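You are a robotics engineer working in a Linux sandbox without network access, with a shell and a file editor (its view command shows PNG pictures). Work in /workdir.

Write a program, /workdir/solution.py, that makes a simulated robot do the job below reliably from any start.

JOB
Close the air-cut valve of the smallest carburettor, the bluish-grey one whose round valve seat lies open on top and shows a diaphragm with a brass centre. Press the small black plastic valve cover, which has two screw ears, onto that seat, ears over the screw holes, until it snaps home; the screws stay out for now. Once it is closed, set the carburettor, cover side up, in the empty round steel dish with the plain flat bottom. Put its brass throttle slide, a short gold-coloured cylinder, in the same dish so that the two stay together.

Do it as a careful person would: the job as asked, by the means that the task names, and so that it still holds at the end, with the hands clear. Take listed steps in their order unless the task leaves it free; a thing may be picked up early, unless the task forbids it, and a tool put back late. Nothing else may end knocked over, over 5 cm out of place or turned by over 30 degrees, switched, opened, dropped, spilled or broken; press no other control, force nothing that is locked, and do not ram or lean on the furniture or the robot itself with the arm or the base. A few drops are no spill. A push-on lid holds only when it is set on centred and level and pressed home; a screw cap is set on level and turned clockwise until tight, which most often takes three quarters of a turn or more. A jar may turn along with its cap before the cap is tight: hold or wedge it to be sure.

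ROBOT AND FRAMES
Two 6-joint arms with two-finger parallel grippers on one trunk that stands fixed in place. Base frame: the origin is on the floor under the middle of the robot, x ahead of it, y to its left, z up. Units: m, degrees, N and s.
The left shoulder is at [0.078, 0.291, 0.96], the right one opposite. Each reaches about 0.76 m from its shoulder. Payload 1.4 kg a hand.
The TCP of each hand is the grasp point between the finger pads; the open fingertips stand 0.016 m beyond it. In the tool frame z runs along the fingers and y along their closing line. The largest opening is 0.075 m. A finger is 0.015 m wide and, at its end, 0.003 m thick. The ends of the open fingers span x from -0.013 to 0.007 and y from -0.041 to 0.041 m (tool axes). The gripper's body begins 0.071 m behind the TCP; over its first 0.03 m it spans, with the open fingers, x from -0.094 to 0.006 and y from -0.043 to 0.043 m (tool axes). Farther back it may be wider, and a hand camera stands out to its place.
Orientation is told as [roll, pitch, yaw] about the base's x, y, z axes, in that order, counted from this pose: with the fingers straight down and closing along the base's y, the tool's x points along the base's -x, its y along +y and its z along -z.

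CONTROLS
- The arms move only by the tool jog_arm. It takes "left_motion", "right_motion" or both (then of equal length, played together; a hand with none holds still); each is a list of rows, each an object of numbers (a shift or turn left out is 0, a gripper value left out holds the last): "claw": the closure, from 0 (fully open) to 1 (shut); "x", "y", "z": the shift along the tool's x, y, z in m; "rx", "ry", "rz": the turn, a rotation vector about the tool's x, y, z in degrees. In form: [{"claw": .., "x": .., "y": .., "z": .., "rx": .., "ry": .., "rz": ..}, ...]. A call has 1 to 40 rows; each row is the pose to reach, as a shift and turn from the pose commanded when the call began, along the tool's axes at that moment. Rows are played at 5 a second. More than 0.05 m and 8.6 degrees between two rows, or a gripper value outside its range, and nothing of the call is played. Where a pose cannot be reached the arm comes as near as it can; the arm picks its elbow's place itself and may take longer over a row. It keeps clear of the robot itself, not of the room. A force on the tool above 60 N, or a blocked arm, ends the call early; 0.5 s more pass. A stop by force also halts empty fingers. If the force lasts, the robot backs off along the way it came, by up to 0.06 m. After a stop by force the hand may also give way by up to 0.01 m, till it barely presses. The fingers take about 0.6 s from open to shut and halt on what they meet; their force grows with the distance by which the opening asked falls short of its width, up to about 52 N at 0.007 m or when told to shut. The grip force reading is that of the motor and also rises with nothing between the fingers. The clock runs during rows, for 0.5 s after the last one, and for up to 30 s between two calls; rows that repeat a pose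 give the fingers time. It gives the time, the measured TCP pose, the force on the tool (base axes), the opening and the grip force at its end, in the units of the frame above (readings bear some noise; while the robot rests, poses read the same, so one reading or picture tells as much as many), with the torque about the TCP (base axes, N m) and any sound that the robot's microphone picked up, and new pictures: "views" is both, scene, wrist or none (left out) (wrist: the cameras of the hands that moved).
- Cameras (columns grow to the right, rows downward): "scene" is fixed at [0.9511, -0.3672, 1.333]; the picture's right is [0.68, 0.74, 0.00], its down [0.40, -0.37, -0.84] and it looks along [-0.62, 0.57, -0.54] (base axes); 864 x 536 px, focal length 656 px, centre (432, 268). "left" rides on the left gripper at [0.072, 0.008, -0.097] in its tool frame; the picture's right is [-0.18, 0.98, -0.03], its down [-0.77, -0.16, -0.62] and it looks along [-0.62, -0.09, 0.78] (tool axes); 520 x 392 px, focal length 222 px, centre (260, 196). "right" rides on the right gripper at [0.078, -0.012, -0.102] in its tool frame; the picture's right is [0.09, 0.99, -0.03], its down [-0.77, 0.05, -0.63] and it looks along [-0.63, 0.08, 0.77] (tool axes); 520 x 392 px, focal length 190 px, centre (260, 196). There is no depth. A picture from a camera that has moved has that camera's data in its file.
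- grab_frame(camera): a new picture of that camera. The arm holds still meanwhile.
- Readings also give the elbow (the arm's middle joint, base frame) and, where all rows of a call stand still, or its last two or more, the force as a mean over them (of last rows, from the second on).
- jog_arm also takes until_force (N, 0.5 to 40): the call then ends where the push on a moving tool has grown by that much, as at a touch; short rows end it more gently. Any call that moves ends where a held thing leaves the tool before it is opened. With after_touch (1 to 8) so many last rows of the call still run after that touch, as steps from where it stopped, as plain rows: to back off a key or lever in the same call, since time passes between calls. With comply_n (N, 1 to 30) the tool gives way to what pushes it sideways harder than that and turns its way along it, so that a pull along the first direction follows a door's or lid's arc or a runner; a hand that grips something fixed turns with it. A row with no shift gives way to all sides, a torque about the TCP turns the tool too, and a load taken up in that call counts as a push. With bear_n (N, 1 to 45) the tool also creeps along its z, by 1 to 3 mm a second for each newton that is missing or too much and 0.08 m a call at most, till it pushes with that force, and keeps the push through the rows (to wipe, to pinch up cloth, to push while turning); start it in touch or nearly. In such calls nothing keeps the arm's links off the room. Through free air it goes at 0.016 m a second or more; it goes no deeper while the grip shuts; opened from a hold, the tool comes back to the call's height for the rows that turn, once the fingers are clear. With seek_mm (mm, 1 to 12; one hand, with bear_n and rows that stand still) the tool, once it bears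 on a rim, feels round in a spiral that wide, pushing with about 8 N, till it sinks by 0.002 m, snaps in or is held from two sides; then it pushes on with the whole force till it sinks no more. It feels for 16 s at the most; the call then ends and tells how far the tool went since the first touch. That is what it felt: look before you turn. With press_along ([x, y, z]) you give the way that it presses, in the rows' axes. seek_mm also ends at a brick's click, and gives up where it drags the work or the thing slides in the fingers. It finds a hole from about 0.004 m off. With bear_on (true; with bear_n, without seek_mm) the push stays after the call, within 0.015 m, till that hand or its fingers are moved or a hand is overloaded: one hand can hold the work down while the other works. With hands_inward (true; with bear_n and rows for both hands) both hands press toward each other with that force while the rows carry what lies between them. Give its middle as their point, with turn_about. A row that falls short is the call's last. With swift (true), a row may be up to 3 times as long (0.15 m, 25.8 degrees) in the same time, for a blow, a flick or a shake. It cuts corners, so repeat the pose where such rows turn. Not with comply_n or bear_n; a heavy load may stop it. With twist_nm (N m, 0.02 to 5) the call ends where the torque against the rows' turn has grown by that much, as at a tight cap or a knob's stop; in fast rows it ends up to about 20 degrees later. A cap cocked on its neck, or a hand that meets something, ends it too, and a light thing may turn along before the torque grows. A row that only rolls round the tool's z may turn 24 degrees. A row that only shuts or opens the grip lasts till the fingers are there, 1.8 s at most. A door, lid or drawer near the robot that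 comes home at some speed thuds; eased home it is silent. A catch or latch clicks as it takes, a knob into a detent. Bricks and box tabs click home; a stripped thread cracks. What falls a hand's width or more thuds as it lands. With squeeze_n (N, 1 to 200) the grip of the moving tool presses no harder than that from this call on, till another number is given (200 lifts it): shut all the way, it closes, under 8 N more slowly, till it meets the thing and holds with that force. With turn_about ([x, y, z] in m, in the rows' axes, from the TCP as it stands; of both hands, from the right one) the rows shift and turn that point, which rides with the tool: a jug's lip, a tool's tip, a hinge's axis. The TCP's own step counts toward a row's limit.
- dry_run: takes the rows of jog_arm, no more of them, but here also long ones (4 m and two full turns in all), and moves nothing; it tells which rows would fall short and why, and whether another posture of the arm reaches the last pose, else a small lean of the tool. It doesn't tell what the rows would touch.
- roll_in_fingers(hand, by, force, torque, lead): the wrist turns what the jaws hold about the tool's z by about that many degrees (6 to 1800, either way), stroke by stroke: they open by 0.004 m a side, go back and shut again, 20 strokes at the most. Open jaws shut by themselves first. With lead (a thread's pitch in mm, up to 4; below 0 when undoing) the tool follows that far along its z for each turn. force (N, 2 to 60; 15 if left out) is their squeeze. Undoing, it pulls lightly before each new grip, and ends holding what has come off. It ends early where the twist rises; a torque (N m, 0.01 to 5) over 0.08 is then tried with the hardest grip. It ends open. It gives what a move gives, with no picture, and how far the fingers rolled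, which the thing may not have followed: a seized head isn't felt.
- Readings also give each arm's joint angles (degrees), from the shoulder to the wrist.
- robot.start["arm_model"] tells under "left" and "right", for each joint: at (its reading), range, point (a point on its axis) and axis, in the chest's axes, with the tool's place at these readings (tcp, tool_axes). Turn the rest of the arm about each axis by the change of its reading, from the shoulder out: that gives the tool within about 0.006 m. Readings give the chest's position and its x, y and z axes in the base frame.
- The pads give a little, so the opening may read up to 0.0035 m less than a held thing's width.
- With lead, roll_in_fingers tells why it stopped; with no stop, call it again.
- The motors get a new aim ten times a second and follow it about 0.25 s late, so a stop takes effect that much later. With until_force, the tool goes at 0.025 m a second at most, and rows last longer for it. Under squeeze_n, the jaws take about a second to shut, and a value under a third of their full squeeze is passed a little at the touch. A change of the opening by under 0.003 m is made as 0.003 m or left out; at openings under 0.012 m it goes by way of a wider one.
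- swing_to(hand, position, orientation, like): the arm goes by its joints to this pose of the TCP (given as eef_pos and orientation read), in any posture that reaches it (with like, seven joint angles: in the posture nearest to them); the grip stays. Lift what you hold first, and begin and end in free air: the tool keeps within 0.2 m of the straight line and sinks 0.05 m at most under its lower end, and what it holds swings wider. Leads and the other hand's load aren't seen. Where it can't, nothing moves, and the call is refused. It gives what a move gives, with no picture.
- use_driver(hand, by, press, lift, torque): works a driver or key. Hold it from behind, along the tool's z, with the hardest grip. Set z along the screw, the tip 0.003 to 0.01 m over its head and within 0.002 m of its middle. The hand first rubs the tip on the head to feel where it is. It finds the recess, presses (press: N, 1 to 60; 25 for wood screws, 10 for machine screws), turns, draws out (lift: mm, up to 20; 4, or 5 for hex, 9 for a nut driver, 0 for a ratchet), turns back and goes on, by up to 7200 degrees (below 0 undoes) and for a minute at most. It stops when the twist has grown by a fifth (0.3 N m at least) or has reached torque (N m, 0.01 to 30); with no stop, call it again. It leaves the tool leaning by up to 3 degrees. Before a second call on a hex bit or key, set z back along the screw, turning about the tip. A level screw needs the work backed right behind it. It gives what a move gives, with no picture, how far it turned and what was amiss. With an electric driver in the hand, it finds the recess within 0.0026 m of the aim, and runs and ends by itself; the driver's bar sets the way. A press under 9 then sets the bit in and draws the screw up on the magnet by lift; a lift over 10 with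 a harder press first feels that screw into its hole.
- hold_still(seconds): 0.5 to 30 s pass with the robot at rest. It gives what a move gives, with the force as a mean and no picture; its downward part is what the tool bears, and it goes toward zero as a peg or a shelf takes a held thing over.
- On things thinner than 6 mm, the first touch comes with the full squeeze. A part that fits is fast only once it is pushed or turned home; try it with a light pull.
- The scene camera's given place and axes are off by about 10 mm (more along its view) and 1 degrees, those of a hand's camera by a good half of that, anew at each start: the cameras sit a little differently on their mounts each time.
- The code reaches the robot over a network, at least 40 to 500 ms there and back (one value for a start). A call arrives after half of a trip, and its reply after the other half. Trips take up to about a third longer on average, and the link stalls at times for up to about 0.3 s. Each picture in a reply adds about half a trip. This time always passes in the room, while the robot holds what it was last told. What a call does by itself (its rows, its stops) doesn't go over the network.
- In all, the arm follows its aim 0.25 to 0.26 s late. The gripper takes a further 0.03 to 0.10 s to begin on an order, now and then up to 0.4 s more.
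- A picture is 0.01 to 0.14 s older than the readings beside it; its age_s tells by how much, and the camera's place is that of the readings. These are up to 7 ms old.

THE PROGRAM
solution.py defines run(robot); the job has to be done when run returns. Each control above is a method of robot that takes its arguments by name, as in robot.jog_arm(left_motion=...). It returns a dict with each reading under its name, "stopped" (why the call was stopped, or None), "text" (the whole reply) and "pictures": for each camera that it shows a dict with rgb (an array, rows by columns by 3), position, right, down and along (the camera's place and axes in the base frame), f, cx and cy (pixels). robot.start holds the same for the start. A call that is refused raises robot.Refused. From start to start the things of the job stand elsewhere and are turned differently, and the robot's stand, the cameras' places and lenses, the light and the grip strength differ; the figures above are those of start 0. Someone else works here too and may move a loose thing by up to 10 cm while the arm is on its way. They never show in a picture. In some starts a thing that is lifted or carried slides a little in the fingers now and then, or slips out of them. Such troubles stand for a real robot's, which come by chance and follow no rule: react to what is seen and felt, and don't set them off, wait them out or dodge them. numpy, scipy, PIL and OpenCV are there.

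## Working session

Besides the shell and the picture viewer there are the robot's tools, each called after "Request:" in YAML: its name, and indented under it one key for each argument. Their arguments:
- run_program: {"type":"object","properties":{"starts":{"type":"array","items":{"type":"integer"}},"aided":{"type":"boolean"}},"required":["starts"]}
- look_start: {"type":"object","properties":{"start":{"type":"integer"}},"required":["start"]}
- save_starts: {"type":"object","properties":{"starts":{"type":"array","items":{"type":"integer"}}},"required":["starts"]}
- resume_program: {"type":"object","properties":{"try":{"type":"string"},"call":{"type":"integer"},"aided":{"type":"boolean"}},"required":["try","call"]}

Start 0 reads:
t: 0.0
left_eef_pos: [0.2862, 0.1686, 1.0153]
left_orientation: [-0.5, 0.1, -0.3]
left_wrist_force: [-0.8, 0.7, -0.1]
left_wrist_torque: [-0.03, 0.01, -0.02]
left_gripper_width: 0.075
left_grasp_force: 0.1
left_joint angles: [25.7, 6.6, 0.0, 89.6, 83.8, 89.5, 25.4]
left_elbow: [0.105, 0.2781, 1.222]
right_eef_pos: [0.2558, -0.0962, 1.0158]
right_orientation: [-0.1, -0.3, 0.2]
right_wrist_force: [-0.2, 0.3, 0.4]
right_wrist_torque: [0.01, 0.0, -0.01]
right_gripper_width: 0.075
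right_grasp_force: 0.1
right_joint angles: [40.5, 9.7, 0.0, 85.9, 84.3, 90.2, 40.3]
right_elbow: [0.1089, -0.2581, 1.2199]
chest position: [0.0001, -0.0001, 0.9601]
chest axes: [[1.0, 0.0, 0.0], [0.0, 1.0, 0.0], [0.0, 0.0, 1.0]]
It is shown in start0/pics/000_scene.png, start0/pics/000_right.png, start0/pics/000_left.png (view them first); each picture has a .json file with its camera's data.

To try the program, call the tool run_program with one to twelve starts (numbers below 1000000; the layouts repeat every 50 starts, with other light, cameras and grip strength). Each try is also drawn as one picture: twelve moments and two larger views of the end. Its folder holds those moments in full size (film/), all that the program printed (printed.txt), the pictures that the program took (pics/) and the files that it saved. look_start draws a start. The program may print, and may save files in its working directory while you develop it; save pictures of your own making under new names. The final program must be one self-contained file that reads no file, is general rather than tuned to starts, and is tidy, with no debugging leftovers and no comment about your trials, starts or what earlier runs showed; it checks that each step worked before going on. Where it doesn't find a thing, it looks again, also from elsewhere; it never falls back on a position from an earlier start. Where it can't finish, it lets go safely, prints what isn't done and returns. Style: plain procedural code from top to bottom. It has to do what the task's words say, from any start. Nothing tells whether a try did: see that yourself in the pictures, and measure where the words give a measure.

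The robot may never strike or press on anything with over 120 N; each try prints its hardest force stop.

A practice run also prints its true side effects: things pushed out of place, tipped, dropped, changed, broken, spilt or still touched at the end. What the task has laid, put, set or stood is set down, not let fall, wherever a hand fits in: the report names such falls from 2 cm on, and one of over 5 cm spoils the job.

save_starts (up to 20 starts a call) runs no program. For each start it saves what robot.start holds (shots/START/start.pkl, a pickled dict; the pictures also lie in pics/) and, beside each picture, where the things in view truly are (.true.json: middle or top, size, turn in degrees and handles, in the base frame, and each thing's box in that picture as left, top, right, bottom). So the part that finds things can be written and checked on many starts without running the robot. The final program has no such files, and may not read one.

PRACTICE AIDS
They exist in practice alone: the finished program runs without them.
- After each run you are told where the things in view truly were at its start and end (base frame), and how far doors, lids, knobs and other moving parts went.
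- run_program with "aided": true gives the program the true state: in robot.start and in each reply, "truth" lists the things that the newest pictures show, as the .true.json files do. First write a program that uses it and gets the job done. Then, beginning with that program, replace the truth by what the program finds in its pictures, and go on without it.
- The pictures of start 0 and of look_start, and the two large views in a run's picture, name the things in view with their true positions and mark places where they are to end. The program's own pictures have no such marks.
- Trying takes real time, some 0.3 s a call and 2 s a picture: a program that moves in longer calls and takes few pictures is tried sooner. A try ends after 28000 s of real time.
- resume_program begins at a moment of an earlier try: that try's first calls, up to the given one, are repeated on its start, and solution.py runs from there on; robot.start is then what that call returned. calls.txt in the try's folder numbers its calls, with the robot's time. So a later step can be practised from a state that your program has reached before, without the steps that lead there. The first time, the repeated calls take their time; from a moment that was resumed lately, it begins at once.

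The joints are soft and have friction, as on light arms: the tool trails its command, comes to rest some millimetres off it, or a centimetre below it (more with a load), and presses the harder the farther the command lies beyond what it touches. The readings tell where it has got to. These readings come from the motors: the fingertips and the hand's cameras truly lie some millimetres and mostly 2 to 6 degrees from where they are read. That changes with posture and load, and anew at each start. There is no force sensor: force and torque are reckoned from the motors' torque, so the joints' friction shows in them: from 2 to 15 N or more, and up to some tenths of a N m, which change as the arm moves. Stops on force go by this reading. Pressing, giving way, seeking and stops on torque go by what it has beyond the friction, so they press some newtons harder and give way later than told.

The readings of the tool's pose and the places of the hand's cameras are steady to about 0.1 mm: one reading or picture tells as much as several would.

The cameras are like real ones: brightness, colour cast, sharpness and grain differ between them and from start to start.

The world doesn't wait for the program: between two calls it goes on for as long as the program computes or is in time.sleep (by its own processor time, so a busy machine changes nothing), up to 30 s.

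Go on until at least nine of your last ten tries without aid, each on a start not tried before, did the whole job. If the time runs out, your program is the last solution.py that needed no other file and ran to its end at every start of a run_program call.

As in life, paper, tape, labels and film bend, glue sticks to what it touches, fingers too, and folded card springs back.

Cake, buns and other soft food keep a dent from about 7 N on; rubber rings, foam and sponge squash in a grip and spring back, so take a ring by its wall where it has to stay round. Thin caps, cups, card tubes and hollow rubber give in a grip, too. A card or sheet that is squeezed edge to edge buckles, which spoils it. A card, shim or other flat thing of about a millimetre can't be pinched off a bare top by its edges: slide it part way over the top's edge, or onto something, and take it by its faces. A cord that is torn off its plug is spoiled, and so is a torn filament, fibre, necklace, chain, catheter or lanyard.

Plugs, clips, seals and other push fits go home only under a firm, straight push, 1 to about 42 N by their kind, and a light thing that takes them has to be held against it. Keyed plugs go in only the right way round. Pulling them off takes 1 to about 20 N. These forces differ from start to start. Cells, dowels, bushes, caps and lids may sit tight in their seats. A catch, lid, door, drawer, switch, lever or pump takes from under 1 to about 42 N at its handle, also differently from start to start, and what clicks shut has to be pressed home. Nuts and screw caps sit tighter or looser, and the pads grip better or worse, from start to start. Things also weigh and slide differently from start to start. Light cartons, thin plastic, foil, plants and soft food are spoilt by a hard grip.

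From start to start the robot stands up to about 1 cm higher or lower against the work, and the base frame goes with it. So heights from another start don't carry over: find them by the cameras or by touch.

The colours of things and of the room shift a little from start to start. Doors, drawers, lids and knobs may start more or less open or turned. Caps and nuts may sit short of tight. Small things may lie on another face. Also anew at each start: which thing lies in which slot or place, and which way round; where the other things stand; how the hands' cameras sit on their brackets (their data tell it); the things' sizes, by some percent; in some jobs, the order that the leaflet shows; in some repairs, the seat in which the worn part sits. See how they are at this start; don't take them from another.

```bash
cd /workdir && ls -laR . | head -50 && cat start0/pics/*.json; nproc; free -g; python3 -c "import sys, numpy, scipy, cv2; print(sys.version, numpy.__version__, scipy.__version__, cv2.__version__)"; pip list 2>/dev/null
```

```text
.:
total 16
drwxr-xr-x  4 agent agent 4096 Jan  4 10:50 .
drwxr-xr-x 22 root  root  4096 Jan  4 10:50 ..
drwxr-xr-x  2 agent agent 4096 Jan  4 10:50 pics
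drwxr-xr-x  3 agent agent 4096 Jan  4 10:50 start0

./pics:
total 8
drwxr-xr-x 2 agent agent 4096 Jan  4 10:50 .
drwxr-xr-x 4 agent agent 4096 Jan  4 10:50 ..

./start0:
total 12
drwxr-xr-x 3 agent agent 4096 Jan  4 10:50 .
drwxr-xr-x 4 agent agent 4096 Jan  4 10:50 ..
drwxr-xr-x 2 agent agent 4096 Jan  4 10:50 pics

./start0/pics:
total 1196
drwxr-xr-x 2 agent agent   4096 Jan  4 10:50 .
drwxr-xr-x 3 agent agent   4096 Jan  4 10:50 ..
-rw-r--r-- 1 agent agent    198 Jan  1  1970 000_left.json
-rw-r--r-- 1 agent agent 280311 Jan  1  1970 000_left.png
-rw-r--r-- 1 agent agent    197 Jan  1  1970 000_right.json
-rw-r--r-- 1 agent agent 282302 Jan  1  1970 000_right.png
-rw-r--r-- 1 agent agent    195 Jan  1  1970 000_scene.json
-rw-r--r-- 1 agent agent 635136 Jan  1  1970 000_scene.png
{"position": [0.2137, 0.1766, 1.1118], "right": [0.1857, 0.9824, 0.0227], "down": [0.7667, -0.1592, 0.622], "along": [0.6146, -0.0982, -0.7827], "f": 222.1, "cx": 260.0, "cy": 196.0, "age_s": 0.045}{"position": [0.1776, -0.1085, 1.1167], "right": [-0.0984, 0.9947, 0.03], "down": [0.7693, 0.0569, 0.6363], "along": [0.6313, 0.0857, -0.7709], "f": 189.8, "cx": 260.0, "cy": 196.0, "age_s": 0.053}{"position": [0.9511, -0.3672, 1.333], "right": [0.6769, 0.7361, 0.0], "down": [0.4004, -0.3682, -0.8391], "along": [-0.6176, 0.568, -0.544], "f": 655.7, "cx": 432.0, "cy": 268.0, "age_s": 0.044}2
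               total        used        free      shared  buff/cache   available
Mem:               3           0           3           0           0           3
Swap:              0           0           0
3.13.15 (main, Aug  5 2026, 12:25:43) [GCC 15.3.0] 2.3.5 1.16.1 4.12.0
```

View /workdir/start0/pics/000_scene.png

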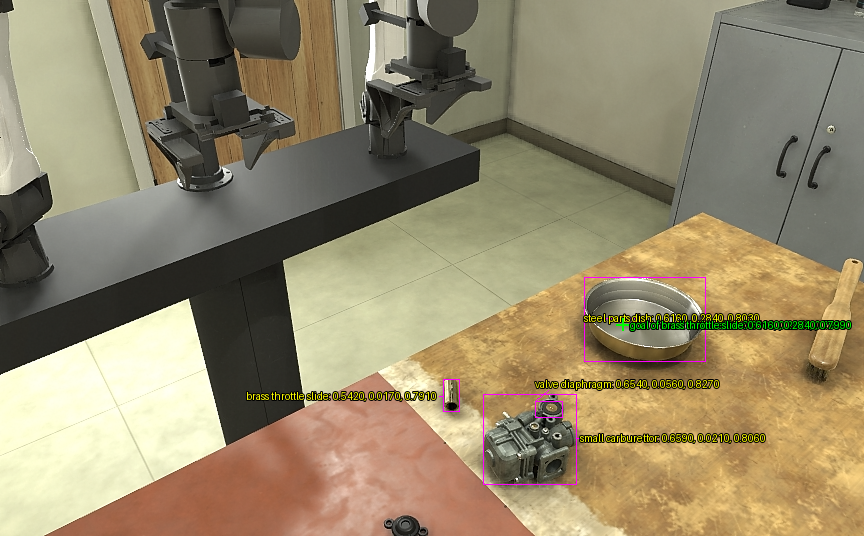

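View /workdir/start0/pics/000_right.png

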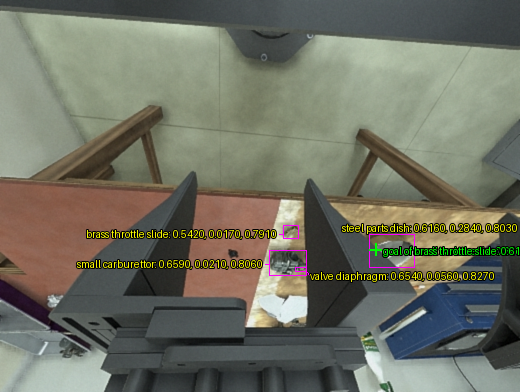

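View /workdir/start0/pics/000_left.png

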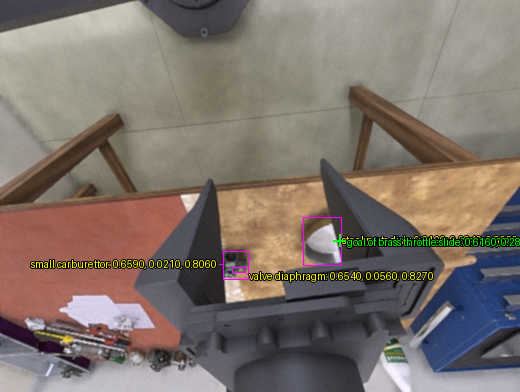

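Request:
save_starts:
  starts: [0,1,2,3,4,5,6,7,8,9,10,11,12,13,14,15,16,17,18,19]

```text
shots/0: start.pkl, pics/000_scene.true.json, pics/000_right.true.json, pics/000_left.true.json
shots/1: start.pkl, pics/000_scene.true.json, pics/000_right.true.json, pics/000_left.true.json
shots/2: start.pkl, pics/000_scene.true.json, pics/000_right.true.json, pics/000_left.true.json
shots/3: start.pkl, pics/000_scene.true.json, pics/000_right.true.json, pics/000_left.true.json
shots/4: start.pkl, pics/000_scene.true.json, pics/000_right.true.json, pics/000_left.true.json
shots/5: start.pkl, pics/000_scene.true.json, pics/000_right.true.json, pics/000_left.true.json
shots/6: start.pkl, pics/000_scene.true.json, pics/000_right.true.json, pics/000_left.true.json
shots/7: start.pkl, pics/000_scene.true.json, pics/000_right.true.json, pics/000_left.true.json
shots/8: start.pkl, pics/000_scene.true.json, pics/000_right.true.json, pics/000_left.true.json
shots/9: start.pkl, pics/000_scene.true.json, pics/000_right.true.json, pics/000_left.true.json
shots/10: start.pkl, pics/000_scene.true.json, pics/000_right.true.json, pics/000_left.true.json
shots/11: start.pkl, pics/000_scene.true.json, pics/000_right.true.json, pics/000_left.true.json
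shots/12: start.pkl, pics/000_scene.true.json, pics/000_right.true.json, pics/000_left.true.json
shots/13: start.pkl, pics/000_scene.true.json, pics/000_right.true.json, pics/000_left.true.json
shots/14: start.pkl, pics/000_scene.true.json, pics/000_right.true.json, pics/000_left.true.json
shots/15: start.pkl, pics/000_scene.true.json, pics/000_right.true.json, pics/000_left.true.json
shots/16: start.pkl, pics/000_scene.true.json, pics/000_right.true.json, pics/000_left.true.json
shots/17: start.pkl, pics/000_scene.true.json, pics/000_right.true.json, pics/000_left.true.json
shots/18: start.pkl, pics/000_scene.true.json, pics/000_right.true.json, pics/000_left.true.json
shots/19: start.pkl, pics/000_scene.true.json, pics/000_right.true.json, pics/000_left.true.json
```

```bash
cd /workdir && ls shots/0 shots/0/pics; cat shots/0/pics/000_scene.true.json; echo; cat shots/0/pics/000_right.true.json; echo; python3 -c "
import pickle
s=pickle.load(open('shots/0/start.pkl','rb'))
for k,v in s.items():
    if k=='pictures':
        for c,p in v.items(): print(c,{a:(b if a!='rgb' else b.shape) for a,b in p.items()})
    else: print(k,v)
"
```

```text
shots/0:
pics
start.pkl

shots/0/pics:
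000_left.json
000_left.png
000_left.true.json
000_right.json
000_right.png
000_right.true.json
000_scene.json
000_scene.png
000_scene.true.json
{"time_s": 0.0, "things": [{"name": "small carburettor", "centre": [0.659, 0.021, 0.806], "size": [0.069, 0.099, 0.047], "yaw": 163.0, "tilt": 0, "foot_top_z": [0.782, 0.829], "box": [483, 394, 576, 484]}, {"name": "steel parts dish", "centre": [0.616, 0.284, 0.803], "size": [0.15, 0.146, 0.042], "yaw": 144.0, "tilt": 0, "foot_top_z": [0.782, 0.824], "box": [584, 277, 705, 361]}, {"name": "brass throttle slide", "centre": [0.542, 0.017, 0.791], "size": [0.037, 0.017, 0.017], "yaw": 140.0, "tilt": 0, "foot_top_z": [0.782, 0.799], "box": [443, 379, 459, 411]}, {"name": "valve diaphragm", "centre": [0.654, 0.056, 0.827], "corners": [[0.662, 0.053, 0.827], [0.66, 0.067, 0.827], [0.646, 0.064, 0.827], [0.649, 0.039, 0.827]], "top_z": 0.827, "box": [535, 401, 562, 417]}]}
{"time_s": 0.0, "things": [{"name": "small carburettor", "centre": [0.659, 0.021, 0.806], "size": [0.069, 0.099, 0.047], "yaw": 163.0, "tilt": 0, "foot_top_z": [0.782, 0.829], "box": [269, 250, 306, 275]}, {"name": "steel parts dish", "centre": [0.616, 0.284, 0.803], "size": [0.15, 0.146, 0.042], "yaw": 144.0, "tilt": 0, "foot_top_z": [0.782, 0.824], "box": [369, 234, 414, 267]}, {"name": "brass throttle slide", "centre": [0.542, 0.017, 0.791], "size": [0.037, 0.017, 0.017], "yaw": 140.0, "tilt": 0, "foot_top_z": [0.782, 0.799], "box": [283, 225, 298, 238]}, {"name": "valve diaphragm", "centre": [0.654, 0.056, 0.827], "corners": [[0.662, 0.053, 0.827], [0.66, 0.067, 0.827], [0.646, 0.064, 0.827], [0.649, 0.039, 0.827]], "top_z": 0.827, "box": [295, 267, 306, 271]}]}
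stopped None
text t: 0.0
left_eef_pos: [0.2862, 0.1686, 1.0153]
left_orientation: [-0.5, 0.1, -0.3]
left_wrist_force: [-0.8, 0.7, -0.1]
left_wrist_torque: [-0.03, 0.01, -0.02]
left_gripper_width: 0.075
left_grasp_force: 0.1
left_joint angles: [25.7, 6.6, 0.0, 89.6, 83.8, 89.5, 25.4]
left_elbow: [0.105, 0.2781, 1.222]
right_eef_pos: [0.2558, -0.0962, 1.0158]
right_orientation: [-0.1, -0.3, 0.2]
right_wrist_force: [-0.2, 0.3, 0.4]
right_wrist_torque: [0.01, 0.0, -0.01]
right_gripper_width: 0.075
right_grasp_force: 0.1
right_joint angles: [40.5, 9.7, 0.0, 85.9, 84.3, 90.2, 40.3]
right_elbow: [0.1089, -0.2581, 1.2199]
chest position: [0.0001, -0.0001, 0.9601]
chest axes: [[1.0, 0.0, 0.0], [0.0, 1.0, 0.0], [0.0, 0.0, 1.0]]
t 0.0
left_eef_pos [0.2862, 0.1686, 1.0153]
left_orientation [-0.5, 0.1, -0.3]
left_wrist_force [-0.8, 0.7, -0.1]
left_wrist_torque [-0.03, 0.01, -0.02]
left_gripper_width 0.075
left_grasp_force 0.1
left_joint angles [25.7, 6.6, 0.0, 89.6, 83.8, 89.5, 25.4]
left_elbow [0.105, 0.2781, 1.222]
right_eef_pos [0.2558, -0.0962, 1.0158]
right_orientation [-0.1, -0.3, 0.2]
right_wrist_force [-0.2, 0.3, 0.4]
right_wrist_torque [0.01, 0.0, -0.01]
right_gripper_width 0.075
right_grasp_force 0.1
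right_joint angles [40.5, 9.7, 0.0, 85.9, 84.3, 90.2, 40.3]
right_elbow [0.1089, -0.2581, 1.2199]
chest position [0.0001, -0.0001, 0.9601]
chest axes [[1.0, 0.0, 0.0], [0.0, 1.0, 0.0], [0.0, 0.0, 1.0]]
scene {'position': array([ 0.9511, -0.3672,  1.333 ]), 'right': array([0.6769, 0.7361, 0.    ]), 'down': array([ 0.4004, -0.3682, -0.8391]), 'along': array([-0.6176,  0.568 , -0.544 ]), 'f': 655.7, 'cx': 432.0, 'cy': 268.0, 'age_s': 0.044, 'rgb': (536, 864, 3)}
right {'position': array([ 0.1776, -0.1085,  1.1167]), 'right': array([-0.0984,  0.9947,  0.03  ]), 'down': array([0.7693, 0.0569, 0.6363]), 'along': array([ 0.6313,  0.0857, -0.7709]), 'f': 189.8, 'cx': 260.0, 'cy': 196.0, 'age_s': 0.053, 'rgb': (392, 520, 3)}
left {'position': array([0.2137, 0.1766, 1.1118]), 'right': array([0.1857, 0.9824, 0.0227]), 'down': array([ 0.7667, -0.1592,  0.622 ]), 'along': array([ 0.6146, -0.0982, -0.7827]), 'f': 222.1, 'cx': 260.0, 'cy': 196.0, 'age_s': 0.045, 'rgb': (392, 520, 3)}
arm_model {'left': {'at': [25.7, 6.57, 0.0, 89.57, 83.77, 89.49, 25.38], 'range': [[-148.0, 173.0], [-88.0, 118.0], [0.0, 0.0], [2.0, 175.0], [-88.0, 88.0], [2.0, 178.0], [-118.0, 118.0]], 'point': [[0.06, 0.3, -0.0409], [0.078, 0.2913, 0.0], [0.078, 0.2913, 0.0], [0.1052, 0.2782, 0.2623], [0.3305, 0.1698, 0.2957], [0.3662, 0.1526, 0.2218], [0.3305, 0.1695, 0.1864]], 'axis': [[0.0, 0.0, -1.0], [0.4336, 0.9011, 0.0], [0.0, 0.0, 0.0], [0.4336, 0.9011, 0.0], [0.4336, 0.9011, 0.0], [0.9011, -0.4336, 0.0016], [0.0024, 0.0087, 1.0]], 'slides': [False, False, False, False, False, False, False], 'tcp': [0.2862, 0.1686, 0.0555], 'tool_axes': [[-1.0, 0.0056, 0.0024], [0.0056, 0.9999, -0.0087], [-0.0024, -0.0087, -1.0]]}, 'right': {'at': [40.49, 9.71, 0.0, 85.89, 84.26, 90.23, 40.32], 'range': [[-148.0, 173.0], [-88.0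, 118.0], [0.0, 0.0], [2.0, 175.0], [-88.0, 88.0], [2.0, 178.0], [-118.0, 118.0]], 'point': [[0.06, -0.3, -0.0409], [0.0752, -0.287, 0.0], [0.0752, -0.287, 0.0], [0.109, -0.2581, 0.2602], [0.2989, -0.096, 0.2961], [0.3291, -0.0702, 0.2222], [0.2993, -0.0959, 0.1868]], 'axis': [[0.0, 0.0, 1.0], [-0.6493, 0.7605, 0.0], [0.0, 0.0, 0.0], [-0.6493, 0.7605, 0.0], [-0.6493, 0.7605, 0.0], [-0.7605, -0.6493, -0.0025], [0.0045, -0.0015, -1.0]], 'slides': [False, False, False, False, False, False, False], 'tcp': [0.2558, -0.0962, 0.0556], 'tool_axes': [[-1.0, -0.0029, -0.0045], [-0.0029, 1.0, -0.0015], [0.0045, -0.0015, -1.0]]}}
```

Request:
save_starts:
  starts: [20,21,22,23,24,25,26,27,28,29,30,31,32,33,34,35,36,37,38,39]

```text
shots/20: start.pkl, pics/000_scene.true.json, pics/000_right.true.json, pics/000_left.true.json
shots/21: start.pkl, pics/000_scene.true.json, pics/000_right.true.json, pics/000_left.true.json
shots/22: start.pkl, pics/000_scene.true.json, pics/000_right.true.json, pics/000_left.true.json
shots/23: start.pkl, pics/000_scene.true.json, pics/000_right.true.json, pics/000_left.true.json
shots/24: start.pkl, pics/000_scene.true.json, pics/000_right.true.json, pics/000_left.true.json
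shots/25: start.pkl, pics/000_scene.true.json, pics/000_right.true.json, pics/000_left.true.json
shots/26: start.pkl, pics/000_scene.true.json, pics/000_right.true.json, pics/000_left.true.json
shots/27: start.pkl, pics/000_scene.true.json, pics/000_right.true.json, pics/000_left.true.json
shots/28: start.pkl, pics/000_scene.true.json, pics/000_right.true.json, pics/000_left.true.json
shots/29: start.pkl, pics/000_scene.true.json, pics/000_right.true.json, pics/000_left.true.json
shots/30: start.pkl, pics/000_scene.true.json, pics/000_right.true.json, pics/000_left.true.json
shots/31: start.pkl, pics/000_scene.true.json, pics/000_right.true.json, pics/000_left.true.json
shots/32: start.pkl, pics/000_scene.true.json, pics/000_right.true.json, pics/000_left.true.json
shots/33: start.pkl, pics/000_scene.true.json, pics/000_right.true.json, pics/000_left.true.json
shots/34: start.pkl, pics/000_scene.true.json, pics/000_right.true.json, pics/000_left.true.json
shots/35: start.pkl, pics/000_scene.true.json, pics/000_right.true.json, pics/000_left.true.json
shots/36: start.pkl, pics/000_scene.true.json, pics/000_right.true.json, pics/000_left.true.json
shots/37: start.pkl, pics/000_scene.true.json, pics/000_right.true.json, pics/000_left.true.json
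shots/38: start.pkl, pics/000_scene.true.json, pics/000_right.true.json, pics/000_left.true.json
shots/39: start.pkl, pics/000_scene.true.json, pics/000_right.true.json, pics/000_left.true.json
```

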